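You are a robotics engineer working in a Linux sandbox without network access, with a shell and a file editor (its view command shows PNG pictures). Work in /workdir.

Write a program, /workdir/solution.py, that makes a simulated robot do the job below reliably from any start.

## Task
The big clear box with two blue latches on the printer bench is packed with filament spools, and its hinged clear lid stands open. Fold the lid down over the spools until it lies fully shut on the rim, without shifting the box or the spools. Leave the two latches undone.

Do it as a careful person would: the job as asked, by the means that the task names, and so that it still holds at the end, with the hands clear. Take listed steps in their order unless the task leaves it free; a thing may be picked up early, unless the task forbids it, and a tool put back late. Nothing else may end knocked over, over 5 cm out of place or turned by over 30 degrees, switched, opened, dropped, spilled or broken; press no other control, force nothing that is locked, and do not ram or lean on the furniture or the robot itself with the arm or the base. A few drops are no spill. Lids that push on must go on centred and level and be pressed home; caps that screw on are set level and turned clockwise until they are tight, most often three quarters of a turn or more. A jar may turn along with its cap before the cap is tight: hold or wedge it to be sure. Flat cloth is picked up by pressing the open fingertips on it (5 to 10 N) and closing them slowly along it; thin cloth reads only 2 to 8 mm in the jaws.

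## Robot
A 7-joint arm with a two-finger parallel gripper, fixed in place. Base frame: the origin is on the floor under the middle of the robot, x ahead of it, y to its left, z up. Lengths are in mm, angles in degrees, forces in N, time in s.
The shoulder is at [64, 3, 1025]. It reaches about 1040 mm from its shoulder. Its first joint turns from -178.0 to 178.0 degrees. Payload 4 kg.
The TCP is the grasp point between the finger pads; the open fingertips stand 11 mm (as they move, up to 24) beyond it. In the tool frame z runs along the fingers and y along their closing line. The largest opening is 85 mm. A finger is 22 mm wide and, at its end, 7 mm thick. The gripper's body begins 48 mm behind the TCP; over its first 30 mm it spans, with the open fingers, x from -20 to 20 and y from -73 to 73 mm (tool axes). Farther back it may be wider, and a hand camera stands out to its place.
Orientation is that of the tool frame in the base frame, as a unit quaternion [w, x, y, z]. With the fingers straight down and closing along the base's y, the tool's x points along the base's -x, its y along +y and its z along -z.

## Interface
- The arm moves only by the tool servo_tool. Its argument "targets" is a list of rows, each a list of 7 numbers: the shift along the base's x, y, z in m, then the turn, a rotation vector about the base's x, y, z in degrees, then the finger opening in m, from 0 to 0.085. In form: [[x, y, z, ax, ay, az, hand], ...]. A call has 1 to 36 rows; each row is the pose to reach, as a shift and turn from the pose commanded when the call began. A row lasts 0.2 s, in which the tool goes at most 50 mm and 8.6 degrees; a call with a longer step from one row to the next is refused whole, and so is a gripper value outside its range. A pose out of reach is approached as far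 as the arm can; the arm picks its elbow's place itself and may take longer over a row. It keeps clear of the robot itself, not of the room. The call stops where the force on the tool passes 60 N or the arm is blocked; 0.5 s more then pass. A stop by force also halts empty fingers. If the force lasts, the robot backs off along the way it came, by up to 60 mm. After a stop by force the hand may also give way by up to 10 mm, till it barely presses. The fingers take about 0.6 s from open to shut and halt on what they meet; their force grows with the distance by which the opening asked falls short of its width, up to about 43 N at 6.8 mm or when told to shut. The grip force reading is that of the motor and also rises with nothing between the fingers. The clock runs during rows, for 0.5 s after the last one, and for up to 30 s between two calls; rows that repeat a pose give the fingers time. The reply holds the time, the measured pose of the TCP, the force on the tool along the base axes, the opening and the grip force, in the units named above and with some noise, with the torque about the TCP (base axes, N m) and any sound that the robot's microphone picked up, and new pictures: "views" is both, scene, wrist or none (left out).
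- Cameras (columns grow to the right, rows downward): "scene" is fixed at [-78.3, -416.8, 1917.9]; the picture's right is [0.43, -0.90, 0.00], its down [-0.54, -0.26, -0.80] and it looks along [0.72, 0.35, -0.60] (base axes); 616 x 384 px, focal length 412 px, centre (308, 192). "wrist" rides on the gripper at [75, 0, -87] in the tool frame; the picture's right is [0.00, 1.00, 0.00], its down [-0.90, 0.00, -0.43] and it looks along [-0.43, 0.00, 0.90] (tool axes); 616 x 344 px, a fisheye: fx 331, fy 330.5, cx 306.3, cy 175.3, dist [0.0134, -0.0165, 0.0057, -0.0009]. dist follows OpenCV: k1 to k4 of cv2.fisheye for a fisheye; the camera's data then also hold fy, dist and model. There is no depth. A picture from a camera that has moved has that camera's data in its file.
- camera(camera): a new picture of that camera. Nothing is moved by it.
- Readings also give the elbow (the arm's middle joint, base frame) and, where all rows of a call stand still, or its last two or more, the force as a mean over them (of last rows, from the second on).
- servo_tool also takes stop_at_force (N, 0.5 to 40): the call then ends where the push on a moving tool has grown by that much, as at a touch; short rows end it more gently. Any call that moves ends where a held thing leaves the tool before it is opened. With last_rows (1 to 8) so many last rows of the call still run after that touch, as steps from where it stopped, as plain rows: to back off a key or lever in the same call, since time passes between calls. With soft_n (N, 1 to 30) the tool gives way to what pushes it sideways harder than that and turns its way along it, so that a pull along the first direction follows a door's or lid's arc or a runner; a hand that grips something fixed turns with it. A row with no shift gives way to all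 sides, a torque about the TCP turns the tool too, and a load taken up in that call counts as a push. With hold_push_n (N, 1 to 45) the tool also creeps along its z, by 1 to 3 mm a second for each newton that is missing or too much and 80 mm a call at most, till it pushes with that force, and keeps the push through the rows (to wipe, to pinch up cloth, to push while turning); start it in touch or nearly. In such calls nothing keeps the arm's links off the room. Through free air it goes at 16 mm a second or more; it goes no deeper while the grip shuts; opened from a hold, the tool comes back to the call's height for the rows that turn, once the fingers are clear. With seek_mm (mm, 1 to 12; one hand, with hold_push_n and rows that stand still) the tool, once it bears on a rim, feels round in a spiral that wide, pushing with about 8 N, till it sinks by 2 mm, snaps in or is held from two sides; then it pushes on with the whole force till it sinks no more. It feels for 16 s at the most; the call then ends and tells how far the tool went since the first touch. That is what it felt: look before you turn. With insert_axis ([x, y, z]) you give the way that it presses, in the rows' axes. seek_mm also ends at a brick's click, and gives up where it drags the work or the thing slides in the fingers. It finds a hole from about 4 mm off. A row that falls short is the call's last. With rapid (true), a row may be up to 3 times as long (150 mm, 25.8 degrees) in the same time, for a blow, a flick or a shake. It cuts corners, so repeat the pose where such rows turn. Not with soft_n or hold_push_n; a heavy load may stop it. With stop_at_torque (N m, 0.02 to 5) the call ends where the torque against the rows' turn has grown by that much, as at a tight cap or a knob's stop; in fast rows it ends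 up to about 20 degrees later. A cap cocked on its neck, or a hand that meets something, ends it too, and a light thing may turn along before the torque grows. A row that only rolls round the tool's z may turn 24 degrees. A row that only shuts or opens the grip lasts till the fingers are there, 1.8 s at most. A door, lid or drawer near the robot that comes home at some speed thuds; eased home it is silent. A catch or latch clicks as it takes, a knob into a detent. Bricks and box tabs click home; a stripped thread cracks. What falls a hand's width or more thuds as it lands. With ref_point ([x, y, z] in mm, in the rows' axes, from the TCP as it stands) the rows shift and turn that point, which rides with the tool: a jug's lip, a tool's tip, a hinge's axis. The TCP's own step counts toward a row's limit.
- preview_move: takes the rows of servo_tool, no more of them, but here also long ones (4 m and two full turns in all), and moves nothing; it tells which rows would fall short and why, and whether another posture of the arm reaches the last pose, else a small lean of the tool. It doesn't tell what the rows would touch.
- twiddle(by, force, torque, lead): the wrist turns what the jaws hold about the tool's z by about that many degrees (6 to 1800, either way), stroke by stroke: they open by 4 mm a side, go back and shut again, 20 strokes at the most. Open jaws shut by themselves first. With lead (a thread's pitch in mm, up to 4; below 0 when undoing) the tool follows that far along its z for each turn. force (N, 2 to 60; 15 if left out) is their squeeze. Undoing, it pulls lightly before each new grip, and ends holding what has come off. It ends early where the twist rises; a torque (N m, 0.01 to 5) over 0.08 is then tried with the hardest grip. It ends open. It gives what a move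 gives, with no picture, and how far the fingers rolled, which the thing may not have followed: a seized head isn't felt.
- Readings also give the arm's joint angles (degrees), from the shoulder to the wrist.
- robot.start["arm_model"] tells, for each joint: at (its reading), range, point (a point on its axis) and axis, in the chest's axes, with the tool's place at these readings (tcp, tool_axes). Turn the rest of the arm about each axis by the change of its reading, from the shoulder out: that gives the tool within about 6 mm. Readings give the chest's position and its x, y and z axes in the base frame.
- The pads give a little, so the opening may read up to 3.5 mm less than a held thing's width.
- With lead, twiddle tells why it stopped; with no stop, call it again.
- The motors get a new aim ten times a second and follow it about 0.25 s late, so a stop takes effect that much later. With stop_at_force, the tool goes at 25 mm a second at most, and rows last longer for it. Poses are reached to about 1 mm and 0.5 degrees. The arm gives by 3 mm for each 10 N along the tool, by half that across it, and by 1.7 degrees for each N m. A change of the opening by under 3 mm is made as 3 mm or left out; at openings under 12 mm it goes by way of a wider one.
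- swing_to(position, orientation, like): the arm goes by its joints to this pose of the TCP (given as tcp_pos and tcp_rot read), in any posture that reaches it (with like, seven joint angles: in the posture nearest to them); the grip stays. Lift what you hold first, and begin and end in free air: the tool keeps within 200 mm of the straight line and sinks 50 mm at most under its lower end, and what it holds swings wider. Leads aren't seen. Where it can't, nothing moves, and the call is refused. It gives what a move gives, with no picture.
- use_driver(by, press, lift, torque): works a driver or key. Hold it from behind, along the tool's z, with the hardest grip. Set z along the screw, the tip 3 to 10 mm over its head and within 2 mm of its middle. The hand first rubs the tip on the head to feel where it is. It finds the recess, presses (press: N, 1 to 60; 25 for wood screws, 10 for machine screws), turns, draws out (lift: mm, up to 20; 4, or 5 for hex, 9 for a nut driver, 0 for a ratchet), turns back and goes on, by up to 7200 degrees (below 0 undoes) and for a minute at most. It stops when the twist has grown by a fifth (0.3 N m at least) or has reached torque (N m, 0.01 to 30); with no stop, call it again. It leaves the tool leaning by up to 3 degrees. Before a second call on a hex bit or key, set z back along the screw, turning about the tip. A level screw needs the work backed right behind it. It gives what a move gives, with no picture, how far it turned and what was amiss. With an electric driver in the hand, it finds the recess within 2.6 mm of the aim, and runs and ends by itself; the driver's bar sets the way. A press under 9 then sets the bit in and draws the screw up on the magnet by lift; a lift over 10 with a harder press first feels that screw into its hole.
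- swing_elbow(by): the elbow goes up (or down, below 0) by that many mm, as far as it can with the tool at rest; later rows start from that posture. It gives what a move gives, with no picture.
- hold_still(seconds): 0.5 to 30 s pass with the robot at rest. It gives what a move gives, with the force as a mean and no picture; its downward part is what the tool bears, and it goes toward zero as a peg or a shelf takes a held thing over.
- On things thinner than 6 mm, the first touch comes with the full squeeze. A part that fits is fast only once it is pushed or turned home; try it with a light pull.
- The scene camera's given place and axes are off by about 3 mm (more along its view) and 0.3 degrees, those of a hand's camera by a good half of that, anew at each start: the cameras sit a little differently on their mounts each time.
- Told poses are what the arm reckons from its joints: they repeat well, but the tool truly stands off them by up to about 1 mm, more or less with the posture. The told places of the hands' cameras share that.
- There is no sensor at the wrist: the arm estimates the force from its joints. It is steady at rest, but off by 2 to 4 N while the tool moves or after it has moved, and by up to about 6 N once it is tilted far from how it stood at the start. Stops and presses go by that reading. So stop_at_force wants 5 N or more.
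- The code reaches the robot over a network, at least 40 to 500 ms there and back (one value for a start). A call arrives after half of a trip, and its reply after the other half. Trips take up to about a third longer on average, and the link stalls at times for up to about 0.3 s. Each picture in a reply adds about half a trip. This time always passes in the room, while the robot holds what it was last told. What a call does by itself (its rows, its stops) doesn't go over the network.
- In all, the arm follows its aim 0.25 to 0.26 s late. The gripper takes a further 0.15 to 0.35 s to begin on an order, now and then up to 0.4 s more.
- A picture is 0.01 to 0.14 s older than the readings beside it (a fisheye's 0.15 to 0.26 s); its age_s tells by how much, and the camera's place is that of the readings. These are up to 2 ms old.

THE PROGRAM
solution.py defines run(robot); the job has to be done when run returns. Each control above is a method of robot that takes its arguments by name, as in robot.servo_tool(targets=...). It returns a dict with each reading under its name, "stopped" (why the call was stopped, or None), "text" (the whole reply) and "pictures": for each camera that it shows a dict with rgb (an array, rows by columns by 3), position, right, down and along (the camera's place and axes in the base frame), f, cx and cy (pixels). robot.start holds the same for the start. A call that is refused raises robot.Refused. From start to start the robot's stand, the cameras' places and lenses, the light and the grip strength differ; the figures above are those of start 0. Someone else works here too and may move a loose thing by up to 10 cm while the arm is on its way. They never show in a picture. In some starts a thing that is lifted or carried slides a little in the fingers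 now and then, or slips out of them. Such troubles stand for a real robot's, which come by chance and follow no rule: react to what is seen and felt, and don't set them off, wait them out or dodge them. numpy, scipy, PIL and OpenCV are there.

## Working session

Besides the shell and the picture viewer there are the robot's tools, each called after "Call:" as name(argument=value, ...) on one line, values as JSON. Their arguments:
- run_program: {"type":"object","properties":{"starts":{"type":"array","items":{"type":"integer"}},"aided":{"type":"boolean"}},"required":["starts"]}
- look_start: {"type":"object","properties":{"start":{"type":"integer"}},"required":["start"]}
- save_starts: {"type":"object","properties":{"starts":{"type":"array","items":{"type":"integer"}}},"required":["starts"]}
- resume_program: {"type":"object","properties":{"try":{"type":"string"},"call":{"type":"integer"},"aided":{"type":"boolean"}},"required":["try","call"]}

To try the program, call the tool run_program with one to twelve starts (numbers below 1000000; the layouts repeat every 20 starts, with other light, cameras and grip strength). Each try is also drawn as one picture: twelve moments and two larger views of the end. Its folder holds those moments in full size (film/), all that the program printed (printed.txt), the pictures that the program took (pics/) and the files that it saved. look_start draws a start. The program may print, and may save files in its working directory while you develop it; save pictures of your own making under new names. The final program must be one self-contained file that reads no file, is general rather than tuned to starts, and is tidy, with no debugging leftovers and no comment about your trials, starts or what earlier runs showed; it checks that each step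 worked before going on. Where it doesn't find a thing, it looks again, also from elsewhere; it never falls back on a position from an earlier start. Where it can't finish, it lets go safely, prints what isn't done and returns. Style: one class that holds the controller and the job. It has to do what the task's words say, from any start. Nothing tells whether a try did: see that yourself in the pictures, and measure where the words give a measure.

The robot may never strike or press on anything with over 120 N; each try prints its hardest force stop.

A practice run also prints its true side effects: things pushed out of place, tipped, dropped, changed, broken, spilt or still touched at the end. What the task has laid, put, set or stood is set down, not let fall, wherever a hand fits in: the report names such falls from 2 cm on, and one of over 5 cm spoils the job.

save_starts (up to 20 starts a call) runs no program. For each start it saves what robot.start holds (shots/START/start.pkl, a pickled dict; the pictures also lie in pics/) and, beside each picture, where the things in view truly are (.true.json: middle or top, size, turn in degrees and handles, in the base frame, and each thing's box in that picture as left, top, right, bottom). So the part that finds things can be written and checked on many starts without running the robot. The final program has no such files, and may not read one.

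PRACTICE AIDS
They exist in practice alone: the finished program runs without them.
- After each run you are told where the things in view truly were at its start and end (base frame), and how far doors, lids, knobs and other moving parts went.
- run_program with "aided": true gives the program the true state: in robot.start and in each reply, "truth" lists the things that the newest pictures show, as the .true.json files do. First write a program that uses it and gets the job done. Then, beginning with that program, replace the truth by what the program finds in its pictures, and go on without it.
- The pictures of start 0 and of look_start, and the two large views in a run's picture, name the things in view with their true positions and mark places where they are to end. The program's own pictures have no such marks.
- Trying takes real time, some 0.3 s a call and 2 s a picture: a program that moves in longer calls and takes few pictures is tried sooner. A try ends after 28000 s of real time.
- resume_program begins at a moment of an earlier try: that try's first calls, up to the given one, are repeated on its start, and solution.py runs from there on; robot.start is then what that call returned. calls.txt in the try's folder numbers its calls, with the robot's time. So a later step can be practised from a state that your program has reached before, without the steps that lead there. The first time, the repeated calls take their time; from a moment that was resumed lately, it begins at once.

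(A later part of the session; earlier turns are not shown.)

```bash
cd /workdir && cp main.py solution.py && cp main.py main_v5.py && awk 'length>100{print FILENAME": "FNR}' solution.py; python3 -c "import solution" && grep -n -E "truth|open\(|pickle|imwrite" solution.py; md5sum solution.py; python3 - <<'E'
import re
s=open('/workdir/solution.py').read()
for n in re.findall(r'^([A-Z_]+) =',s,re.M)+re.findall(r'def (\w+)',s):
    if len(re.findall(r'\b'+n+r'\b',s))<2: print('unused',n)
E
sed -n 248,362p solution.py
```

```text
eac9dc08d017ab05e0d43568245eb30e  solution.py
unused __init__
        bar = self.position + self.rotation.apply([0.0, 0.0, self.back]) - self.box[:3]
        return np.degrees(np.arctan2(bar[2], np.hypot(bar[0], bar[1])))

    def camera_mount(self):
        """The hand camera's place in the tool frame."""
        start = self.robot.start
        offset = np.subtract(start["pictures"]["wrist"]["position"], start["tcp_pos"])
        return Rotation.from_quat(np.roll(start["tcp_rot"], -1)).inv().apply(offset)

    def tool_pose(self, joints):
        """Where the arm's model puts the tool at these joint angles."""
        model = self.robot.start["arm_model"]
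        position = np.array(model["tcp"])
        rotation = Rotation.from_matrix(np.transpose(model["tool_axes"]))
        turns = np.multiply(model["axis"], (joints - model["at"])[:, None])
        for point, vector in zip(model["point"][::-1], turns[::-1]):
            turn = Rotation.from_rotvec(vector, degrees=True)
            position, rotation = point + turn.apply(position - point), turn * rotation
        return position + self.robot.start["chest position"], rotation

    def lookout_posture(self, position, rotation):
        """Joint angles that reach this pose with the elbow where it is for looking round."""
        usual = LOOKOUT_POSTURE + np.r_[self.ahead, np.zeros(6)]

        def misses(joints):
            place, attitude = self.tool_pose(joints)
            return np.r_[place - position, (attitude * rotation.inv()).as_rotvec(degrees=True),
                         joints[0] - usual[0]]

        return least_squares(misses, usual).x

    # ----------------------------------------------------------------- motion

    def adopt_measured_pose(self):
        self.position = np.array(self.reply["tcp_pos"], dtype=float)
        self.rotation = Rotation.from_quat(np.roll(self.reply["tcp_rot"], -1))

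    def line(self, position, rotation, step=25.0):
        """Poses on the straight way from the commanded pose."""
        shift = position - self.position
        turn = (rotation * self.rotation.inv()).as_rotvec()
        count = 1 + int(max(np.linalg.norm(shift) / step, np.degrees(np.linalg.norm(turn)) / 7.0))
        return [(self.position + part * shift, Rotation.from_rotvec(part * turn) * self.rotation)
                for part in np.arange(1, count + 1) / count]

    def arc(self, angle):
        """Poses round the hinge, from where the hand stands to this lid angle."""
        begin = self.hand_angle()
        angles = np.linspace(begin, angle, 2 + int(abs(angle - begin) / 2.5))
        poses = [self.hand_pose(between, self.back) for between in angles]
        return self.line(*poses[0]) + poses[1:]

    def travel(self, poses, opening, touch=None):
        """Go through the poses. Returns whether a touch of that force ended the move."""
        poses = poses + poses[-1:] * 2
        guard = {} if touch is None else {"stop_at_force": touch}
        for first in range(0, len(poses), 36):
            stretch = poses[first:first + 36]
            rows = [np.r_[(position - self.position) / 1000.0,
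                          (rotation * self.rotation.inv()).as_rotvec(degrees=True),
                          opening / 1000.0].tolist() for position, rotation in stretch]
            self.reply = self.robot.servo_tool(targets=rows, **guard)
            self.clicked |= "click" in str(self.reply.get("heard", ""))
            self.position, self.rotation = stretch[-1]
            stopped = self.reply["stopped"]
            if stopped:
                self.adopt_measured_pose()
                if guard and "force" in stopped:
                    return True
                raise RuntimeError(stopped)
            if "out of reach" in self.reply["text"]:
                self.adopt_measured_pose()
                if np.linalg.norm(self.position - poses[-1][0]) < 3.0:
                    return False
                raise RuntimeError("the arm fell short of its aim")
        return False

    def feel_way(self, poses, opening, touch=12.0):
        """A slow move that must meet nothing."""
        if self.travel(poses, opening, touch):
            raise RuntimeError("the hand met resistance where the way should be free")

    def set_jaws(self, opening):
        self.travel([(self.position, self.rotation)] * 3, opening)
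        return self.reply["grip_width"]

    def picture(self, camera):
        return self.robot.camera(camera=camera)["pictures"][camera]

    def look_out(self, heading, pitch):
        """Look from the lookout point. A swing by the joints keeps the elbow from drifting."""
        rotation = self.pointing(heading, pitch)
        position = self.lookout + rotation.apply([0.0, 0.0, WRIST_TO_TCP])
        try:
            self.reply = self.robot.swing_to(
                position=position.tolist(), orientation=np.roll(rotation.as_quat(), 1).tolist(),
                like=self.lookout_posture(position, rotation).tolist())
        except self.robot.Refused as refusal:
            print(f"The swing was refused ({refusal}), so the hand goes straight there.")
            self.feel_way(self.line(position, rotation), JAWS_WIDE)
        else:
            self.adopt_measured_pose()
            if self.reply["stopped"]:
                raise RuntimeError(self.reply["stopped"])
        return self.picture("wrist")

    def look_at(self, point):
        way = point - self.lookout
        dip = np.degrees(np.arcsin(np.array([-way[2], CAMERA_AXIS_OFFSET]) / np.linalg.norm(way)))
        return self.look_out(self.heading(way), np.clip(dip.sum() - CAMERA_TILT, 25.0, 55.0))

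    # ----------------------------------------------------------------- vision

    @staticmethod
    def lens(picture, off_axis):
```

Call:
run_program(starts=[3000,3021,3042,3063,3084,3105,3126,3147,3168,3189,3210,3231])

```text
start 3000: the program ran to its end; ended at 82 s after 22 calls; force stops 0; side effects: none; picture: runs/023_start3000/film.png
truly, at the start (base frame, mm): clear dry box lid middle [728.0, -235.0, 1279.0], turned to 60.0 degrees (shut 0.0, open 88.0); clear dry box left latch middle [430.0, -45.0, 1087.0], turned to 100.0 degrees (shut 0.0, open 100.0); filament spool middle [660.0, -25.0, 968.0], turned -136.0 degrees; filament spool middle [660.0, -100.0, 968.0], turned -136.0 degrees; clear dry box middle [640.0, -235.0, 990.0], turned -90.0 degrees; filament spool middle [660.0, -215.0, 968.0], turned -136.0 degrees; clear dry box right latch middle [430.0, -425.0, 1087.0], turned to 100.0 degrees (shut 0.0, open 100.0)
truly, at the end (base frame, mm): clear dry box lid middle [639.0, -235.0, 1124.0], turned to -0.0 degrees (shut 0.0, open 88.0); clear dry box left latch middle [430.0, -45.0, 1087.0], turned to 100.0 degrees (shut 0.0, open 100.0); clear dry box right latch middle [430.0, -425.0, 1087.0], turned to 100.0 degrees (shut 0.0, open 100.0); clear dry box middle [640.0, -235.0, 990.0], turned -90.0 degrees; filament spool middle [660.0, -215.0, 968.0], turned -126.0 degrees; filament spool middle [660.0, -325.0, 968.0], turned -126.0 degrees; filament spool middle [660.0, -100.0, 968.0], turned -126.0 degrees
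truly, parts that move: clear dry box lid turns from 0 (shut) to 88 (open) degrees: 60 at the start, -0 to 60 on the way, -0 at the end; clear dry box left latch turns from 0 (shut) to 100 (open) degrees: 100 at the start, 100 to 100 on the way, 100 at the end; clear dry box right latch turns from 0 (shut) to 100 (open) degrees: 100 at the start, 100 to 100 on the way, 100 at the end
Done: the lid lies shut and the hand is clear.

start 3021: the program ran to its end; ended at 69 s after 22 calls; force stops 0; side effects: none; picture: runs/023_start3021/film.png
truly, at the start (base frame, mm): clear dry box lid middle [667.0, -9.0, 1279.0], turned to 60.0 degrees (shut 0.0, open 88.0); clear dry box right latch middle [322.0, 67.0, 1087.0], turned to 100.0 degrees (shut 0.0, open 100.0); clear dry box middle [605.0, 53.0, 990.0], turned -135.0 degrees; filament spool middle [555.0, -25.0, 968.0], turned 179.0 degrees; filament spool middle [633.0, 53.0, 968.0], turned 179.0 degrees; clear dry box left latch middle [590.0, 336.0, 1087.0], turned to 100.0 degrees (shut 0.0, open 100.0); filament spool middle [477.0, -103.0, 968.0], turned 179.0 degrees; filament spool middle [714.0, 134.0, 968.0], turned 179.0 degrees; filament spool middle [767.0, 187.0, 968.0], turned 179.0 degrees; tied cable coil middle [813.0, -162.0, 1208.0], turned -135.0 degrees
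truly, at the end (base frame, mm): clear dry box lid middle [604.0, 53.0, 1124.0], turned to -0.0 degrees (shut 0.0, open 88.0); clear dry box right latch middle [322.0, 67.0, 1087.0], turned to 100.0 degrees (shut 0.0, open 100.0); clear dry box left latch middle [590.0, 336.0, 1087.0], turned to 100.0 degrees (shut 0.0, open 100.0); clear dry box middle [605.0, 53.0, 990.0], turned -135.0 degrees; filament spool middle [633.0, 53.0, 968.0], turned -171.0 degrees; filament spool middle [555.0, -25.0, 968.0], turned -171.0 degrees
truly, parts that move: clear dry box lid turns from 0 (shut) to 88 (open) degrees: 60 at the start, -0 to 60.3 on the way, -0 at the end; clear dry box right latch turns from 0 (shut) to 100 (open) degrees: 100 at the start, 100 to 100 on the way, 100 at the end; clear dry box left latch turns from 0 (shut) to 100 (open) degrees: 100 at the start, 100 to 100 on the way, 100 at the end
Done: the lid lies shut and the hand is clear.

start 3042: the program ran to its end; ended at 82 s after 25 calls; force stops 0; side effects: none; picture: runs/023_start3042/film.png
truly, at the start (base frame, mm): clear dry box lid middle [716.0, 313.0, 1279.0], turned to 60.0 degrees (shut 0.0, open 88.0); clear dry box right latch middle [640.0, -32.0, 1087.0], turned to 100.0 degrees (shut 0.0, open 100.0); clear dry box left latch middle [371.0, 237.0, 1087.0], turned to 100.0 degrees (shut 0.0, open 100.0); filament spool middle [732.0, 202.0, 968.0], turned -91.0 degrees; clear dry box middle [654.0, 251.0, 990.0], turned -45.0 degrees; filament spool middle [810.0, 124.0, 968.0], turned -91.0 degrees; filament spool middle [654.0, 279.0, 968.0], turned -91.0 degrees
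truly, at the end (base frame, mm): clear dry box lid middle [654.0, 251.0, 1124.0], turned to -0.0 degrees (shut 0.0, open 88.0); clear dry box left latch middle [371.0, 237.0, 1087.0], turned to 100.0 degrees (shut 0.0, open 100.0); clear dry box right latch middle [640.0, -32.0, 1087.0], turned to 100.0 degrees (shut 0.0, open 100.0); clear dry box middle [654.0, 251.0, 990.0], turned -45.0 degrees; filament spool middle [654.0, 279.0, 968.0], turned -81.0 degrees; filament spool middle [732.0, 202.0, 968.0], turned -81.0 degrees; filament spool middle [573.0, 361.0, 968.0], turned -81.0 degrees
truly, parts that move: clear dry box lid turns from 0 (shut) to 88 (open) degrees: 60 at the start, -0 to 60.5 on the way, -0 at the end; clear dry box right latch turns from 0 (shut) to 100 (open) degrees: 100 at the start, 100 to 100 on the way, 100 at the end; clear dry box left latch turns from 0 (shut) to 100 (open) degrees: 100 at the start, 100 to 100 on the way, 100 at the end
Done: the lid lies shut and the hand is clear.

start 3063: the program ran to its end; ended at 76 s after 22 calls; force stops 0; side effects: none; picture: runs/023_start3063/film.png
truly, at the start (base frame, mm): clear dry box lid middle [728.0, -235.0, 1279.0], turned to 60.0 degrees (shut 0.0, open 88.0); clear dry box left latch middle [430.0, -45.0, 1087.0], turned to 100.0 degrees (shut 0.0, open 100.0); filament spool middle [660.0, -25.0, 968.0], turned -136.0 degrees; filament spool middle [660.0, -100.0, 968.0], turned -136.0 degrees; clear dry box middle [640.0, -235.0, 990.0], turned -90.0 degrees; filament spool middle [660.0, -215.0, 968.0], turned -136.0 degrees; clear dry box right latch middle [430.0, -425.0, 1087.0], turned to 100.0 degrees (shut 0.0, open 100.0)
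truly, at the end (base frame, mm): clear dry box lid middle [639.0, -235.0, 1124.0], turned to -0.0 degrees (shut 0.0, open 88.0); clear dry box left latch middle [430.0, -45.0, 1087.0], turned to 100.0 degrees (shut 0.0, open 100.0); clear dry box right latch middle [430.0, -425.0, 1087.0], turned to 100.0 degrees (shut 0.0, open 100.0); clear dry box middle [640.0, -235.0, 990.0], turned -90.0 degrees; filament spool middle [660.0, -215.0, 968.0], turned -126.0 degrees; filament spool middle [660.0, -325.0, 968.0], turned -126.0 degrees; filament spool middle [660.0, -100.0, 968.0], turned -126.0 degrees
truly, parts that move: clear dry box lid turns from 0 (shut) to 88 (open) degrees: 60 at the start, -0 to 60.4 on the way, -0 at the end; clear dry box left latch turns from 0 (shut) to 100 (open) degrees: 100 at the start, 100 to 100 on the way, 100 at the end; clear dry box right latch turns from 0 (shut) to 100 (open) degrees: 100 at the start, 100 to 100 on the way, 100 at the end
Done: the lid lies shut and the hand is clear.

start 3084: the program ran to its end; ended at 74 s after 22 calls; force stops 0; side effects: none; picture: runs/023_start3084/film.png
truly, at the start (base frame, mm): clear dry box lid middle [667.0, -9.0, 1279.0], turned to 60.0 degrees (shut 0.0, open 88.0); clear dry box right latch middle [322.0, 67.0, 1087.0], turned to 100.0 degrees (shut 0.0, open 100.0); clear dry box middle [605.0, 53.0, 990.0], turned -135.0 degrees; filament spool middle [555.0, -25.0, 968.0], turned 179.0 degrees; filament spool middle [633.0, 53.0, 968.0], turned 179.0 degrees; clear dry box left latch middle [590.0, 336.0, 1087.0], turned to 100.0 degrees (shut 0.0, open 100.0); filament spool middle [477.0, -103.0, 968.0], turned 179.0 degrees;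 filament spool middle [714.0, 134.0, 968.0], turned 179.0 degrees; filament spool middle [767.0, 187.0, 968.0], turned 179.0 degrees; tied cable coil middle [813.0, -162.0, 1208.0], turned -135.0 degrees
truly, at the end (base frame, mm): clear dry box lid middle [604.0, 53.0, 1124.0], turned to -0.0 degrees (shut 0.0, open 88.0); clear dry box right latch middle [322.0, 67.0, 1087.0], turned to 100.0 degrees (shut 0.0, open 100.0); clear dry box left latch middle [590.0, 336.0, 1087.0], turned to 100.0 degrees (shut 0.0, open 100.0); clear dry box middle [605.0, 53.0, 990.0], turned -135.0 degrees; filament spool middle [633.0, 53.0, 968.0], turned -171.0 degrees; filament spool middle [555.0, -25.0, 968.0], turned -171.0 degrees
truly, parts that move: clear dry box lid turns from 0 (shut) to 88 (open) degrees: 60 at the start, -0 to 60 on the way, -0 at the end; clear dry box right latch turns from 0 (shut) to 100 (open) degrees: 100 at the start, 100 to 100 on the way, 100 at the end; clear dry box left latch turns from 0 (shut) to 100 (open) degrees: 100 at the start, 100 to 100 on the way, 100 at the end
Done: the lid lies shut and the hand is clear.

start 3105: the program ran to its end; ended at 86 s after 25 calls; force stops 0; side effects: none; picture: runs/023_start3105/film.png
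truly, at the start (base frame, mm): clear dry box lid middle [716.0, 313.0, 1279.0], turned to 60.0 degrees (shut 0.0, open 88.0); clear dry box right latch middle [640.0, -32.0, 1087.0], turned to 100.0 degrees (shut 0.0, open 100.0); clear dry box left latch middle [371.0, 237.0, 1087.0], turned to 100.0 degrees (shut 0.0, open 100.0); filament spool middle [732.0, 202.0, 968.0], turned -91.0 degrees; clear dry box middle [654.0, 251.0, 990.0], turned -45.0 degrees; filament spool middle [810.0, 124.0, 968.0], turned -91.0 degrees; filament spool middle [654.0, 279.0, 968.0], turned -91.0 degrees
truly, at the end (base frame, mm): clear dry box lid middle [654.0, 251.0, 1124.0], turned to -0.0 degrees (shut 0.0, open 88.0); clear dry box left latch middle [371.0, 237.0, 1087.0], turned to 100.0 degrees (shut 0.0, open 100.0); clear dry box right latch middle [640.0, -32.0, 1087.0], turned to 100.0 degrees (shut 0.0, open 100.0); clear dry box middle [654.0, 251.0, 990.0], turned -45.0 degrees; filament spool middle [654.0, 279.0, 968.0], turned -81.0 degrees; filament spool middle [732.0, 202.0, 968.0], turned -81.0 degrees; filament spool middle [573.0, 361.0, 968.0], turned -81.0 degrees
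truly, parts that move: clear dry box lid turns from 0 (shut) to 88 (open) degrees: 60 at the start, -0 to 60.2 on the way, -0 at the end; clear dry box right latch turns from 0 (shut) to 100 (open) degrees: 100 at the start, 100 to 100 on the way, 100 at the end; clear dry box left latch turns from 0 (shut) to 100 (open) degrees: 100 at the start, 100 to 100 on the way, 100 at the end
Done: the lid lies shut and the hand is clear.

start 3126: the program ran to its end; ended at 83 s after 22 calls; force stops 0; side effects: none; picture: runs/023_start3126/film.png
truly, at the start (base frame, mm): clear dry box lid middle [728.0, -235.0, 1279.0], turned to 60.0 degrees (shut 0.0, open 88.0); clear dry box left latch middle [430.0, -45.0, 1087.0], turned to 100.0 degrees (shut 0.0, open 100.0); filament spool middle [660.0, -25.0, 968.0], turned -136.0 degrees; filament spool middle [660.0, -100.0, 968.0], turned -136.0 degrees; clear dry box middle [640.0, -235.0, 990.0], turned -90.0 degrees; filament spool middle [660.0, -215.0, 968.0], turned -136.0 degrees; clear dry box right latch middle [430.0, -425.0, 1087.0], turned to 100.0 degrees (shut 0.0, open 100.0)
truly, at the end (base frame, mm): clear dry box lid middle [639.0, -235.0, 1124.0], turned to -0.0 degrees (shut 0.0, open 88.0); clear dry box left latch middle [430.0, -45.0, 1087.0], turned to 100.0 degrees (shut 0.0, open 100.0); clear dry box right latch middle [430.0, -425.0, 1087.0], turned to 100.0 degrees (shut 0.0, open 100.0); clear dry box middle [640.0, -235.0, 990.0], turned -90.0 degrees; filament spool middle [660.0, -215.0, 968.0], turned -126.0 degrees; filament spool middle [660.0, -325.0, 968.0], turned -126.0 degrees; filament spool middle [660.0, -100.0, 968.0], turned -126.0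 degrees
truly, parts that move: clear dry box lid turns from 0 (shut) to 88 (open) degrees: 60 at the start, -0 to 60.3 on the way, -0 at the end; clear dry box left latch turns from 0 (shut) to 100 (open) degrees: 100 at the start, 100 to 100 on the way, 100 at the end; clear dry box right latch turns from 0 (shut) to 100 (open) degrees: 100 at the start, 100 to 100 on the way, 100 at the end
Done: the lid lies shut and the hand is clear.

start 3147: the program ran to its end; ended at 79 s after 22 calls; force stops 0; side effects: none; picture: runs/023_start3147/film.png
truly, at the start (base frame, mm): clear dry box lid middle [667.0, -9.0, 1279.0], turned to 60.0 degrees (shut 0.0, open 88.0); clear dry box right latch middle [322.0, 67.0, 1087.0], turned to 100.0 degrees (shut 0.0, open 100.0); clear dry box middle [605.0, 53.0, 990.0], turned -135.0 degrees; filament spool middle [555.0, -25.0, 968.0], turned 179.0 degrees; filament spool middle [633.0, 53.0, 968.0], turned 179.0 degrees; clear dry box left latch middle [590.0, 336.0, 1087.0], turned to 100.0 degrees (shut 0.0, open 100.0); filament spool middle [477.0, -103.0, 968.0], turned 179.0 degrees; filament spool middle [714.0, 134.0, 968.0], turned 179.0 degrees; filament spool middle [767.0, 187.0, 968.0], turned 179.0 degrees; tied cable coil middle [813.0, -162.0, 1208.0], turned -135.0 degrees
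truly, at the end (base frame, mm): clear dry box lid middle [604.0, 54.0, 1124.0], turned to -0.0 degrees (shut 0.0, open 88.0); clear dry box right latch middle [322.0, 67.0, 1087.0], turned to 100.0 degrees (shut 0.0, open 100.0); clear dry box left latch middle [590.0, 336.0, 1087.0], turned to 100.0 degrees (shut 0.0, open 100.0); clear dry box middle [605.0, 53.0, 990.0], turned -135.0 degrees; filament spool middle [633.0, 53.0, 968.0], turned -171.0 degrees; filament spool middle [555.0, -25.0, 968.0], turned -171.0 degrees
truly, parts that move: clear dry box lid turns from 0 (shut) to 88 (open) degrees: 60 at the start, -0 to 60.4 on the way, -0 at the end; clear dry box right latch turns from 0 (shut) to 100 (open) degrees: 100 at the start, 100 to 100 on the way, 100 at the end; clear dry box left latch turns from 0 (shut) to 100 (open) degrees: 100 at the start, 100 to 100 on the way, 100 at the end
Done: the lid lies shut and the hand is clear.

start 3168: the program ran to its end; ended at 75 s after 22 calls; force stops 0; side effects: none; picture: runs/023_start3168/film.png
truly, at the start (base frame, mm): clear dry box lid middle [716.0, 313.0, 1279.0], turned to 60.0 degrees (shut 0.0, open 88.0); clear dry box right latch middle [640.0, -32.0, 1087.0], turned to 100.0 degrees (shut 0.0, open 100.0); clear dry box left latch middle [371.0, 237.0, 1087.0], turned to 100.0 degrees (shut 0.0, open 100.0); filament spool middle [732.0, 202.0, 968.0], turned -91.0 degrees; clear dry box middle [654.0, 251.0, 990.0], turned -45.0 degrees; filament spool middle [810.0, 124.0, 968.0], turned -91.0 degrees; filament spool middle [654.0, 279.0, 968.0], turned -91.0 degrees
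truly, at the end (base frame, mm): clear dry box lid middle [654.0, 251.0, 1124.0], turned to -0.0 degrees (shut 0.0, open 88.0); clear dry box left latch middle [371.0, 237.0, 1087.0], turned to 100.0 degrees (shut 0.0, open 100.0); clear dry box right latch middle [640.0, -32.0, 1087.0], turned to 100.0 degrees (shut 0.0, open 100.0); clear dry box middle [654.0, 251.0, 990.0], turned -45.0 degrees; filament spool middle [654.0, 279.0, 968.0], turned -81.0 degrees; filament spool middle [732.0, 202.0, 968.0], turned -81.0 degrees; filament spool middle [573.0, 361.0, 968.0], turned -81.0 degrees
truly, parts that move: clear dry box lid turns from 0 (shut) to 88 (open) degrees: 60 at the start, -0 to 60.3 on the way, -0 at the end; clear dry box right latch turns from 0 (shut) to 100 (open) degrees: 100 at the start, 100 to 100 on the way, 100 at the end; clear dry box left latch turns from 0 (shut) to 100 (open) degrees: 100 at the start, 100 to 100 on the way, 100 at the end
Done: the lid lies shut and the hand is clear.

start 3189: the program ran to its end; ended at 78 s after 22 calls; force stops 0; side effects: none; picture: runs/023_start3189/film.png
truly, at the start (base frame, mm): clear dry box lid middle [728.0, -235.0, 1279.0], turned to 60.0 degrees (shut 0.0, open 88.0); clear dry box left latch middle [430.0, -45.0, 1087.0], turned to 100.0 degrees (shut 0.0, open 100.0); filament spool middle [660.0, -25.0, 968.0], turned -136.0 degrees; filament spool middle [660.0, -100.0, 968.0], turned -136.0 degrees; clear dry box middle [640.0, -235.0, 990.0], turned -90.0 degrees; filament spool middle [660.0, -215.0, 968.0], turned -136.0 degrees; clear dry box right latch middle [430.0, -425.0, 1087.0], turned to 100.0 degrees (shut 0.0, open 100.0)
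truly, at the end (base frame, mm): clear dry box lid middle [639.0, -235.0, 1124.0], turned to -0.0 degrees (shut 0.0, open 88.0); clear dry box left latch middle [430.0, -45.0, 1087.0], turned to 100.0 degrees (shut 0.0, open 100.0); clear dry box right latch middle [430.0, -425.0, 1087.0], turned to 100.0 degrees (shut 0.0, open 100.0); clear dry box middle [640.0, -235.0, 990.0], turned -90.0 degrees; filament spool middle [660.0, -215.0, 968.0], turned -126.0 degrees; filament spool middle [660.0, -325.0, 968.0], turned -126.0 degrees; filament spool middle [660.0, -100.0, 968.0], turned -126.0 degrees
truly, parts that move: clear dry box lid turns from 0 (shut) to 88 (open) degrees: 60 at the start, -0 to 60.2 on the way, -0 at the end; clear dry box left latch turns from 0 (shut) to 100 (open) degrees: 100 at the start, 100 to 100 on the way, 100 at the end; clear dry box right latch turns from 0 (shut) to 100 (open) degrees: 100 at the start, 100 to 100 on the way, 100 at the end
Done: the lid lies shut and the hand is clear.

start 3210: the program ran to its end; ended at 70 s after 22 calls; force stops 0; side effects: none; picture: runs/023_start3210/film.png
truly, at the start (base frame, mm): clear dry box lid middle [667.0, -9.0, 1279.0], turned to 60.0 degrees (shut 0.0, open 88.0); clear dry box right latch middle [322.0, 67.0, 1087.0], turned to 100.0 degrees (shut 0.0, open 100.0); clear dry box middle [605.0, 53.0, 990.0], turned -135.0 degrees; filament spool middle [555.0, -25.0, 968.0], turned 179.0 degrees; filament spool middle [633.0, 53.0, 968.0], turned 179.0 degrees; clear dry box left latch middle [590.0, 336.0, 1087.0], turned to 100.0 degrees (shut 0.0, open 100.0); filament spool middle [477.0, -103.0, 968.0], turned 179.0 degrees;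 filament spool middle [714.0, 134.0, 968.0], turned 179.0 degrees; filament spool middle [767.0, 187.0, 968.0], turned 179.0 degrees; tied cable coil middle [813.0, -162.0, 1208.0], turned -135.0 degrees
truly, at the end (base frame, mm): clear dry box lid middle [604.0, 53.0, 1124.0], turned to -0.0 degrees (shut 0.0, open 88.0); clear dry box right latch middle [322.0, 67.0, 1087.0], turned to 100.0 degrees (shut 0.0, open 100.0); clear dry box left latch middle [590.0, 336.0, 1087.0], turned to 100.0 degrees (shut 0.0, open 100.0); clear dry box middle [605.0, 53.0, 990.0], turned -135.0 degrees; filament spool middle [633.0, 53.0, 968.0], turned -171.0 degrees; filament spool middle [555.0, -25.0, 968.0], turned -171.0 degrees
truly, parts that move: clear dry box lid turns from 0 (shut) to 88 (open) degrees: 60 at the start, -0 to 60.1 on the way, -0 at the end; clear dry box right latch turns from 0 (shut) to 100 (open) degrees: 100 at the start, 100 to 100 on the way, 100 at the end; clear dry box left latch turns from 0 (shut) to 100 (open) degrees: 100 at the start, 100 to 100 on the way, 100 at the end
Done: the lid lies shut and the hand is clear.

start 3231: the program ran to its end; ended at 80 s after 25 calls; force stops 0; side effects: none; picture: runs/023_start3231/film.png
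truly, at the start (base frame, mm): clear dry box lid middle [716.0, 313.0, 1279.0], turned to 60.0 degrees (shut 0.0, open 88.0); clear dry box right latch middle [640.0, -32.0, 1087.0], turned to 100.0 degrees (shut 0.0, open 100.0); clear dry box left latch middle [371.0, 237.0, 1087.0], turned to 100.0 degrees (shut 0.0, open 100.0); filament spool middle [732.0, 202.0, 968.0], turned -91.0 degrees; clear dry box middle [654.0, 251.0, 990.0], turned -45.0 degrees; filament spool middle [810.0, 124.0, 968.0], turned -91.0 degrees; filament spool middle [654.0, 279.0, 968.0], turned -91.0 degrees
truly, at the end (base frame, mm): clear dry box lid middle [654.0, 251.0, 1124.0], turned to -0.0 degrees (shut 0.0, open 88.0); clear dry box left latch middle [371.0, 237.0, 1087.0], turned to 100.0 degrees (shut 0.0, open 100.0); clear dry box right latch middle [640.0, -32.0, 1087.0], turned to 100.0 degrees (shut 0.0, open 100.0); clear dry box middle [654.0, 251.0, 990.0], turned -45.0 degrees; filament spool middle [654.0, 279.0, 968.0], turned -81.0 degrees; filament spool middle [732.0, 202.0, 968.0], turned -81.0 degrees; filament spool middle [573.0, 361.0, 968.0], turned -81.0 degrees
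truly, parts that move: clear dry box lid turns from 0 (shut) to 88 (open) degrees: 60 at the start, -0 to 60 on the way, -0 at the end; clear dry box right latch turns from 0 (shut) to 100 (open) degrees: 100 at the start, 100 to 100 on the way, 100 at the end; clear dry box left latch turns from 0 (shut) to 100 (open) degrees: 100 at the start, 100 to 100 on the way, 100 at the end
Done: the lid lies shut and the hand is clear.
```

Call:
run_program(starts=[41012,52033,63054,74075,85096,96117,107138,118159,129160,230181,341203,452224])

```text
start 41012: the program ran to its end; ended at 77 s after 22 calls; force stops 0; side effects: none; picture: runs/024_start41012/film.png
truly, at the start (base frame, mm): clear dry box lid middle [728.0, -235.0, 1279.0], turned to 60.0 degrees (shut 0.0, open 88.0); clear dry box left latch middle [430.0, -45.0, 1087.0], turned to 100.0 degrees (shut 0.0, open 100.0); filament spool middle [660.0, -25.0, 968.0], turned -136.0 degrees; filament spool middle [660.0, -100.0, 968.0], turned -136.0 degrees; clear dry box middle [640.0, -235.0, 990.0], turned -90.0 degrees; filament spool middle [660.0, -215.0, 968.0], turned -136.0 degrees; clear dry box right latch middle [430.0, -425.0, 1087.0], turned to 100.0 degrees (shut 0.0, open 100.0)
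truly, at the end (base frame, mm): clear dry box lid middle [639.0, -235.0, 1124.0], turned to -0.0 degrees (shut 0.0, open 88.0); clear dry box left latch middle [430.0, -45.0, 1087.0], turned to 100.0 degrees (shut 0.0, open 100.0); clear dry box right latch middle [430.0, -425.0, 1087.0], turned to 100.0 degrees (shut 0.0, open 100.0); clear dry box middle [640.0, -235.0, 990.0], turned -90.0 degrees; filament spool middle [660.0, -215.0, 968.0], turned -126.0 degrees; filament spool middle [660.0, -325.0, 968.0], turned -126.0 degrees; filament spool middle [660.0, -100.0, 968.0], turned -126.0 degrees
truly, parts that move: clear dry box lid turns from 0 (shut) to 88 (open) degrees: 60 at the start, -0 to 60.1 on the way, -0 at the end; clear dry box left latch turns from 0 (shut) to 100 (open) degrees: 100 at the start, 100 to 100 on the way, 100 at the end; clear dry box right latch turns from 0 (shut) to 100 (open) degrees: 100 at the start, 100 to 100 on the way, 100 at the end
Done: the lid lies shut and the hand is clear.

start 52033: the program ran to its end; ended at 67 s after 22 calls; force stops 0; side effects: none; picture: runs/024_start52033/film.png
truly, at the start (base frame, mm): clear dry box lid middle [667.0, -9.0, 1279.0], turned to 60.0 degrees (shut 0.0, open 88.0); clear dry box right latch middle [322.0, 67.0, 1087.0], turned to 100.0 degrees (shut 0.0, open 100.0); clear dry box middle [605.0, 53.0, 990.0], turned -135.0 degrees; filament spool middle [555.0, -25.0, 968.0], turned 179.0 degrees; filament spool middle [633.0, 53.0, 968.0], turned 179.0 degrees; clear dry box left latch middle [590.0, 336.0, 1087.0], turned to 100.0 degrees (shut 0.0, open 100.0); filament spool middle [477.0, -103.0, 968.0], turned 179.0 degrees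; filament spool middle [714.0, 134.0, 968.0], turned 179.0 degrees; filament spool middle [767.0, 187.0, 968.0], turned 179.0 degrees; tied cable coil middle [813.0, -162.0, 1208.0], turned -135.0 degrees
truly, at the end (base frame, mm): clear dry box lid middle [604.0, 53.0, 1124.0], turned to -0.0 degrees (shut 0.0, open 88.0); clear dry box right latch middle [322.0, 67.0, 1087.0], turned to 100.0 degrees (shut 0.0, open 100.0); clear dry box left latch middle [590.0, 336.0, 1087.0], turned to 100.0 degrees (shut 0.0, open 100.0); clear dry box middle [605.0, 53.0, 990.0], turned -135.0 degrees; filament spool middle [633.0, 53.0, 968.0], turned -171.0 degrees; filament spool middle [555.0, -25.0, 968.0], turned -171.0 degrees
truly, parts that move: clear dry box lid turns from 0 (shut) to 88 (open) degrees: 60 at the start, -0 to 60 on the way, -0 at the end; clear dry box right latch turns from 0 (shut) to 100 (open) degrees: 100 at the start, 100 to 100 on the way, 100 at the end; clear dry box left latch turns from 0 (shut) to 100 (open) degrees: 100 at the start, 100 to 100 on the way, 100 at the end
Done: the lid lies shut and the hand is clear.

start 63054: the program ran to its end; ended at 75 s after 22 calls; force stops 0; side effects: none; picture: runs/024_start63054/film.png
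truly, at the start (base frame, mm): clear dry box lid middle [716.0, 313.0, 1279.0], turned to 60.0 degrees (shut 0.0, open 88.0); clear dry box right latch middle [640.0, -32.0, 1087.0], turned to 100.0 degrees (shut 0.0, open 100.0); clear dry box left latch middle [371.0, 237.0, 1087.0], turned to 100.0 degrees (shut 0.0, open 100.0); filament spool middle [732.0, 202.0, 968.0], turned -91.0 degrees; clear dry box middle [654.0, 251.0, 990.0], turned -45.0 degrees; filament spool middle [810.0, 124.0, 968.0], turned -91.0 degrees; filament spool middle [654.0, 279.0, 968.0], turned -91.0 degrees
truly, at the end (base frame, mm): clear dry box lid middle [654.0, 251.0, 1124.0], turned to -0.0 degrees (shut 0.0, open 88.0); clear dry box left latch middle [371.0, 237.0, 1087.0], turned to 100.0 degrees (shut 0.0, open 100.0); clear dry box right latch middle [640.0, -32.0, 1087.0], turned to 100.0 degrees (shut 0.0, open 100.0); clear dry box middle [654.0, 251.0, 990.0], turned -45.0 degrees; filament spool middle [654.0, 279.0, 968.0], turned -81.0 degrees; filament spool middle [732.0, 202.0, 968.0], turned -81.0 degrees; filament spool middle [573.0, 361.0, 968.0], turned -81.0 degrees
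truly, parts that move: clear dry box lid turns from 0 (shut) to 88 (open) degrees: 60 at the start, -0 to 60.1 on the way, -0 at the end; clear dry box right latch turns from 0 (shut) to 100 (open) degrees: 100 at the start, 100 to 100 on the way, 100 at the end; clear dry box left latch turns from 0 (shut) to 100 (open) degrees: 100 at the start, 100 to 100 on the way, 100 at the end
Done: the lid lies shut and the hand is clear.

start 74075: the program ran to its end; ended at 72 s after 22 calls; force stops 0; side effects: none; picture: runs/024_start74075/film.png
truly, at the start (base frame, mm): clear dry box lid middle [667.0, -9.0, 1279.0], turned to 60.0 degrees (shut 0.0, open 88.0); clear dry box right latch middle [322.0, 67.0, 1087.0], turned to 100.0 degrees (shut 0.0, open 100.0); clear dry box middle [605.0, 53.0, 990.0], turned -135.0 degrees; filament spool middle [555.0, -25.0, 968.0], turned 179.0 degrees; filament spool middle [633.0, 53.0, 968.0], turned 179.0 degrees; clear dry box left latch middle [590.0, 336.0, 1087.0], turned to 100.0 degrees (shut 0.0, open 100.0); filament spool middle [477.0, -103.0, 968.0], turned 179.0 degrees; filament spool middle [714.0, 134.0, 968.0], turned 179.0 degrees; filament spool middle [767.0, 187.0, 968.0], turned 179.0 degrees; tied cable coil middle [813.0, -162.0, 1208.0], turned -135.0 degrees
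truly, at the end (base frame, mm): clear dry box lid middle [604.0, 54.0, 1124.0], turned to -0.0 degrees (shut 0.0, open 88.0); clear dry box right latch middle [322.0, 67.0, 1087.0], turned to 100.0 degrees (shut 0.0, open 100.0); clear dry box left latch middle [590.0, 336.0, 1087.0], turned to 100.0 degrees (shut 0.0, open 100.0); clear dry box middle [605.0, 53.0, 990.0], turned -135.0 degrees; filament spool middle [633.0, 53.0, 968.0], turned -171.0 degrees; filament spool middle [555.0, -25.0, 968.0], turned -171.0 degrees
truly, parts that move: clear dry box lid turns from 0 (shut) to 88 (open) degrees: 60 at the start, -0 to 60.3 on the way, -0 at the end; clear dry box right latch turns from 0 (shut) to 100 (open) degrees: 100 at the start, 100 to 100 on the way, 100 at the end; clear dry box left latch turns from 0 (shut) to 100 (open) degrees: 100 at the start, 100 to 100 on the way, 100 at the end
Done: the lid lies shut and the hand is clear.

start 85096: the program ran to its end; ended at 82 s after 25 calls; force stops 0; side effects: none; picture: runs/024_start85096/film.png
truly, at the start (base frame, mm): clear dry box lid middle [716.0, 313.0, 1279.0], turned to 60.0 degrees (shut 0.0, open 88.0); clear dry box right latch middle [640.0, -32.0, 1087.0], turned to 100.0 degrees (shut 0.0, open 100.0); filament spool middle [732.0, 202.0, 968.0], turned -91.0 degrees; clear dry box middle [654.0, 251.0, 990.0], turned -45.0 degrees; filament spool middle [810.0, 124.0, 968.0], turned -91.0 degrees; filament spool middle [654.0, 279.0, 968.0], turned -91.0 degrees
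truly, at the end (base frame, mm): clear dry box lid middle [654.0, 251.0, 1124.0], turned to -0.0 degrees (shut 0.0, open 88.0); clear dry box left latch middle [371.0, 237.0, 1087.0], turned to 100.0 degrees (shut 0.0, open 100.0); clear dry box right latch middle [640.0, -32.0, 1087.0], turned to 100.0 degrees (shut 0.0, open 100.0); clear dry box middle [654.0, 251.0, 990.0], turned -45.0 degrees; filament spool middle [654.0, 279.0, 968.0], turned -81.0 degrees; filament spool middle [732.0, 202.0, 968.0], turned -81.0 degrees; filament spool middle [573.0, 361.0, 968.0], turned -81.0 degrees
truly, parts that move: clear dry box lid turns from 0 (shut) to 88 (open) degrees: 60 at the start, -0 to 60.4 on the way, -0 at the end; clear dry box right latch turns from 0 (shut) to 100 (open) degrees: 100 at the start, 100 to 100 on the way, 100 at the end; clear dry box left latch turns from 0 (shut) to 100 (open) degrees: 100 at the start, 100 to 100 on the way, 100 at the end
Done: the lid lies shut and the hand is clear.

start 96117: the program ran to its end; ended at 68 s after 22 calls; force stops 0; side effects: none; picture: runs/024_start96117/film.png
truly, at the start (base frame, mm): clear dry box lid middle [667.0, -9.0, 1279.0], turned to 60.0 degrees (shut 0.0, open 88.0); clear dry box right latch middle [322.0, 67.0, 1087.0], turned to 100.0 degrees (shut 0.0, open 100.0); clear dry box middle [605.0, 53.0, 990.0], turned -135.0 degrees; filament spool middle [555.0, -25.0, 968.0], turned 179.0 degrees; filament spool middle [633.0, 53.0, 968.0], turned 179.0 degrees; clear dry box left latch middle [590.0, 336.0, 1087.0], turned to 100.0 degrees (shut 0.0, open 100.0); filament spool middle [477.0, -103.0, 968.0], turned 179.0 degrees; filament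 spool middle [714.0, 134.0, 968.0], turned 179.0 degrees; filament spool middle [767.0, 187.0, 968.0], turned 179.0 degrees; tied cable coil middle [813.0, -162.0, 1208.0], turned -135.0 degrees
truly, at the end (base frame, mm): clear dry box lid middle [604.0, 53.0, 1124.0], turned to -0.0 degrees (shut 0.0, open 88.0); clear dry box right latch middle [322.0, 67.0, 1087.0], turned to 100.0 degrees (shut 0.0, open 100.0); clear dry box left latch middle [590.0, 336.0, 1087.0], turned to 100.0 degrees (shut 0.0, open 100.0); clear dry box middle [605.0, 53.0, 990.0], turned -135.0 degrees; filament spool middle [633.0, 53.0, 969.0], turned 138.0 degrees; filament spool middle [555.0, -25.0, 969.0], turned 138.0 degrees
truly, parts that move: clear dry box lid turns from 0 (shut) to 88 (open) degrees: 60 at the start, -0 to 60.4 on the way, -0 at the end; clear dry box right latch turns from 0 (shut) to 100 (open) degrees: 100 at the start, 100 to 100 on the way, 100 at the end; clear dry box left latch turns from 0 (shut) to 100 (open) degrees: 100 at the start, 100 to 100 on the way, 100 at the end
Done: the lid lies shut and the hand is clear.

start 107138: the program ran to its end; ended at 74 s after 22 calls; force stops 0; side effects: none; picture: runs/024_start107138/film.png
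truly, at the start (base frame, mm): clear dry box lid middle [716.0, 313.0, 1279.0], turned to 60.0 degrees (shut 0.0, open 88.0); clear dry box right latch middle [640.0, -32.0, 1087.0], turned to 100.0 degrees (shut 0.0, open 100.0); clear dry box left latch middle [371.0, 237.0, 1087.0], turned to 100.0 degrees (shut 0.0, open 100.0); filament spool middle [732.0, 202.0, 968.0], turned -91.0 degrees; clear dry box middle [654.0, 251.0, 990.0], turned -45.0 degrees; filament spool middle [810.0, 124.0, 968.0], turned -91.0 degrees; filament spool middle [654.0, 279.0, 968.0], turned -91.0 degrees
truly, at the end (base frame, mm): clear dry box lid middle [654.0, 251.0, 1124.0], turned to -0.0 degrees (shut 0.0, open 88.0); clear dry box left latch middle [371.0, 237.0, 1087.0], turned to 100.0 degrees (shut 0.0, open 100.0); clear dry box right latch middle [640.0, -32.0, 1087.0], turned to 100.0 degrees (shut 0.0, open 100.0); clear dry box middle [654.0, 251.0, 990.0], turned -45.0 degrees; filament spool middle [654.0, 279.0, 968.0], turned -81.0 degrees; filament spool middle [732.0, 202.0, 968.0], turned -81.0 degrees; filament spool middle [573.0, 361.0, 968.0], turned -81.0 degrees
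truly, parts that move: clear dry box lid turns from 0 (shut) to 88 (open) degrees: 60 at the start, -0 to 60 on the way, -0 at the end; clear dry box right latch turns from 0 (shut) to 100 (open) degrees: 100 at the start, 100 to 100 on the way, 100 at the end; clear dry box left latch turns from 0 (shut) to 100 (open) degrees: 100 at the start, 100 to 100 on the way, 100 at the end
Done: the lid lies shut and the hand is clear.

start 118159: the program ran to its end; ended at 77 s after 22 calls; force stops 0; side effects: none; picture: runs/024_start118159/film.png
truly, at the start (base frame, mm): clear dry box lid middle [716.0, 313.0, 1279.0], turned to 60.0 degrees (shut 0.0, open 88.0); clear dry box right latch middle [640.0, -32.0, 1087.0], turned to 100.0 degrees (shut 0.0, open 100.0); clear dry box left latch middle [371.0, 237.0, 1087.0], turned to 100.0 degrees (shut 0.0, open 100.0); filament spool middle [732.0, 202.0, 968.0], turned -91.0 degrees; clear dry box middle [654.0, 251.0, 990.0], turned -45.0 degrees; filament spool middle [810.0, 124.0, 968.0], turned -91.0 degrees; filament spool middle [654.0, 279.0, 968.0], turned -91.0 degrees
truly, at the end (base frame, mm): clear dry box lid middle [654.0, 251.0, 1124.0], turned to -0.0 degrees (shut 0.0, open 88.0); clear dry box left latch middle [371.0, 237.0, 1087.0], turned to 100.0 degrees (shut 0.0, open 100.0); clear dry box right latch middle [640.0, -32.0, 1087.0], turned to 100.0 degrees (shut 0.0, open 100.0); clear dry box middle [654.0, 251.0, 990.0], turned -45.0 degrees; filament spool middle [654.0, 279.0, 968.0], turned -81.0 degrees; filament spool middle [732.0, 202.0, 968.0], turned -81.0 degrees; filament spool middle [573.0, 361.0, 968.0], turned -81.0 degrees
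truly, parts that move: clear dry box lid turns from 0 (shut) to 88 (open) degrees: 60 at the start, -0 to 60 on the way, -0 at the end; clear dry box right latch turns from 0 (shut) to 100 (open) degrees: 100 at the start, 100 to 100 on the way, 100 at the end; clear dry box left latch turns from 0 (shut) to 100 (open) degrees: 100 at the start, 100 to 100 on the way, 100 at the end
Done: the lid lies shut and the hand is clear.

start 129160: the program ran to its end; ended at 79 s after 22 calls; force stops 0; side effects: none; picture: runs/024_start129160/film.png
truly, at the start (base frame, mm): clear dry box lid middle [728.0, -235.0, 1279.0], turned to 60.0 degrees (shut 0.0, open 88.0); clear dry box left latch middle [430.0, -45.0, 1087.0], turned to 100.0 degrees (shut 0.0, open 100.0); filament spool middle [660.0, -25.0, 968.0], turned -136.0 degrees; filament spool middle [660.0, -100.0, 968.0], turned -136.0 degrees; clear dry box middle [640.0, -235.0, 990.0], turned -90.0 degrees; filament spool middle [660.0, -215.0, 968.0], turned -136.0 degrees; clear dry box right latch middle [430.0, -425.0, 1087.0], turned to 100.0 degrees (shut 0.0, open 100.0)
truly, at the end (base frame, mm): clear dry box lid middle [639.0, -235.0, 1124.0], turned to -0.0 degrees (shut 0.0, open 88.0); clear dry box left latch middle [430.0, -45.0, 1087.0], turned to 100.0 degrees (shut 0.0, open 100.0); clear dry box right latch middle [430.0, -425.0, 1087.0], turned to 100.0 degrees (shut 0.0, open 100.0); clear dry box middle [640.0, -235.0, 990.0], turned -90.0 degrees; filament spool middle [660.0, -215.0, 968.0], turned -126.0 degrees; filament spool middle [660.0, -325.0, 968.0], turned -126.0 degrees; filament spool middle [660.0, -100.0, 968.0], turned -126.0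 degrees
truly, parts that move: clear dry box lid turns from 0 (shut) to 88 (open) degrees: 60 at the start, -0 to 60.3 on the way, -0 at the end; clear dry box left latch turns from 0 (shut) to 100 (open) degrees: 100 at the start, 100 to 100 on the way, 100 at the end; clear dry box right latch turns from 0 (shut) to 100 (open) degrees: 100 at the start, 100 to 100 on the way, 100 at the end
Done: the lid lies shut and the hand is clear.

start 230181: the program ran to its end; ended at 71 s after 22 calls; force stops 0; side effects: none; picture: runs/024_start230181/film.png
truly, at the start (base frame, mm): clear dry box lid middle [667.0, -9.0, 1279.0], turned to 60.0 degrees (shut 0.0, open 88.0); clear dry box right latch middle [322.0, 67.0, 1087.0], turned to 100.0 degrees (shut 0.0, open 100.0); clear dry box middle [605.0, 53.0, 990.0], turned -135.0 degrees; filament spool middle [555.0, -25.0, 968.0], turned 179.0 degrees; filament spool middle [633.0, 53.0, 968.0], turned 179.0 degrees; clear dry box left latch middle [590.0, 336.0, 1087.0], turned to 100.0 degrees (shut 0.0, open 100.0); filament spool middle [477.0, -103.0, 968.0], turned 179.0 degrees; filament spool middle [714.0, 134.0, 968.0], turned 179.0 degrees; filament spool middle [767.0, 187.0, 968.0], turned 179.0 degrees; tied cable coil middle [813.0, -162.0, 1208.0], turned -135.0 degrees
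truly, at the end (base frame, mm): clear dry box lid middle [604.0, 53.0, 1124.0], turned to -0.0 degrees (shut 0.0, open 88.0); clear dry box right latch middle [322.0, 67.0, 1087.0], turned to 100.0 degrees (shut 0.0, open 100.0); clear dry box left latch middle [590.0, 336.0, 1087.0], turned to 100.0 degrees (shut 0.0, open 100.0); clear dry box middle [605.0, 53.0, 990.0], turned -135.0 degrees; filament spool middle [633.0, 53.0, 968.0], turned -171.0 degrees; filament spool middle [555.0, -25.0, 968.0], turned -171.0 degrees
truly, parts that move: clear dry box lid turns from 0 (shut) to 88 (open) degrees: 60 at the start, -0 to 60.3 on the way, -0 at the end; clear dry box right latch turns from 0 (shut) to 100 (open) degrees: 100 at the start, 100 to 100 on the way, 100 at the end; clear dry box left latch turns from 0 (shut) to 100 (open) degrees: 100 at the start, 100 to 100 on the way, 100 at the end
Done: the lid lies shut and the hand is clear.

start 341203: the program ran to its end; ended at 80 s after 22 calls; force stops 0; side effects: none; picture: runs/024_start341203/film.png
truly, at the start (base frame, mm): clear dry box lid middle [728.0, -235.0, 1279.0], turned to 60.0 degrees (shut 0.0, open 88.0); clear dry box left latch middle [430.0, -45.0, 1087.0], turned to 100.0 degrees (shut 0.0, open 100.0); filament spool middle [660.0, -25.0, 968.0], turned -136.0 degrees; filament spool middle [660.0, -100.0, 968.0], turned -136.0 degrees; clear dry box middle [640.0, -235.0, 990.0], turned -90.0 degrees; filament spool middle [660.0, -215.0, 968.0], turned -136.0 degrees; clear dry box right latch middle [430.0, -425.0, 1087.0], turned to 100.0 degrees (shut 0.0, open 100.0)
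truly, at the end (base frame, mm): clear dry box lid middle [639.0, -235.0, 1124.0], turned to -0.0 degrees (shut 0.0, open 88.0); clear dry box left latch middle [430.0, -45.0, 1087.0], turned to 100.0 degrees (shut 0.0, open 100.0); clear dry box right latch middle [430.0, -425.0, 1087.0], turned to 100.0 degrees (shut 0.0, open 100.0); clear dry box middle [640.0, -235.0, 990.0], turned -90.0 degrees; filament spool middle [660.0, -215.0, 968.0], turned -126.0 degrees; filament spool middle [660.0, -325.0, 968.0], turned -126.0 degrees; filament spool middle [660.0, -100.0, 968.0], turned -126.0 degrees
truly, parts that move: clear dry box lid turns from 0 (shut) to 88 (open) degrees: 60 at the start, -0 to 60.4 on the way, -0 at the end; clear dry box left latch turns from 0 (shut) to 100 (open) degrees: 100 at the start, 100 to 100 on the way, 100 at the end; clear dry box right latch turns from 0 (shut) to 100 (open) degrees: 100 at the start, 100 to 100 on the way, 100 at the end
Done: the lid lies shut and the hand is clear.

start 452224: the program ran to its end; ended at 71 s after 22 calls; force stops 0; side effects: none; picture: runs/024_start452224/film.png
truly, at the start (base frame, mm): clear dry box lid middle [667.0, -9.0, 1279.0], turned to 60.0 degrees (shut 0.0, open 88.0); clear dry box right latch middle [322.0, 67.0, 1087.0], turned to 100.0 degrees (shut 0.0, open 100.0); clear dry box middle [605.0, 53.0, 990.0], turned -135.0 degrees; filament spool middle [555.0, -25.0, 968.0], turned 179.0 degrees; filament spool middle [633.0, 53.0, 968.0], turned 179.0 degrees; clear dry box left latch middle [590.0, 336.0, 1087.0], turned to 100.0 degrees (shut 0.0, open 100.0); filament spool middle [477.0, -103.0, 968.0], turned 179.0 degrees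; filament spool middle [714.0, 134.0, 968.0], turned 179.0 degrees; filament spool middle [767.0, 187.0, 968.0], turned 179.0 degrees; tied cable coil middle [813.0, -162.0, 1208.0], turned -135.0 degrees
truly, at the end (base frame, mm): clear dry box lid middle [604.0, 54.0, 1124.0], turned to -0.0 degrees (shut 0.0, open 88.0); clear dry box right latch middle [322.0, 67.0, 1087.0], turned to 100.0 degrees (shut 0.0, open 100.0); clear dry box left latch middle [590.0, 336.0, 1087.0], turned to 100.0 degrees (shut 0.0, open 100.0); clear dry box middle [605.0, 53.0, 990.0], turned -135.0 degrees; filament spool middle [633.0, 53.0, 968.0], turned -171.0 degrees; filament spool middle [555.0, -25.0, 968.0], turned -171.0 degrees
truly, parts that move: clear dry box lid turns from 0 (shut) to 88 (open) degrees: 60 at the start, -0 to 60.4 on the way, -0 at the end; clear dry box right latch turns from 0 (shut) to 100 (open) degrees: 100 at the start, 100 to 100 on the way, 100 at the end; clear dry box left latch turns from 0 (shut) to 100 (open) degrees: 100 at the start, 100 to 100 on the way, 100 at the end
Done: the lid lies shut and the hand is clear.
```

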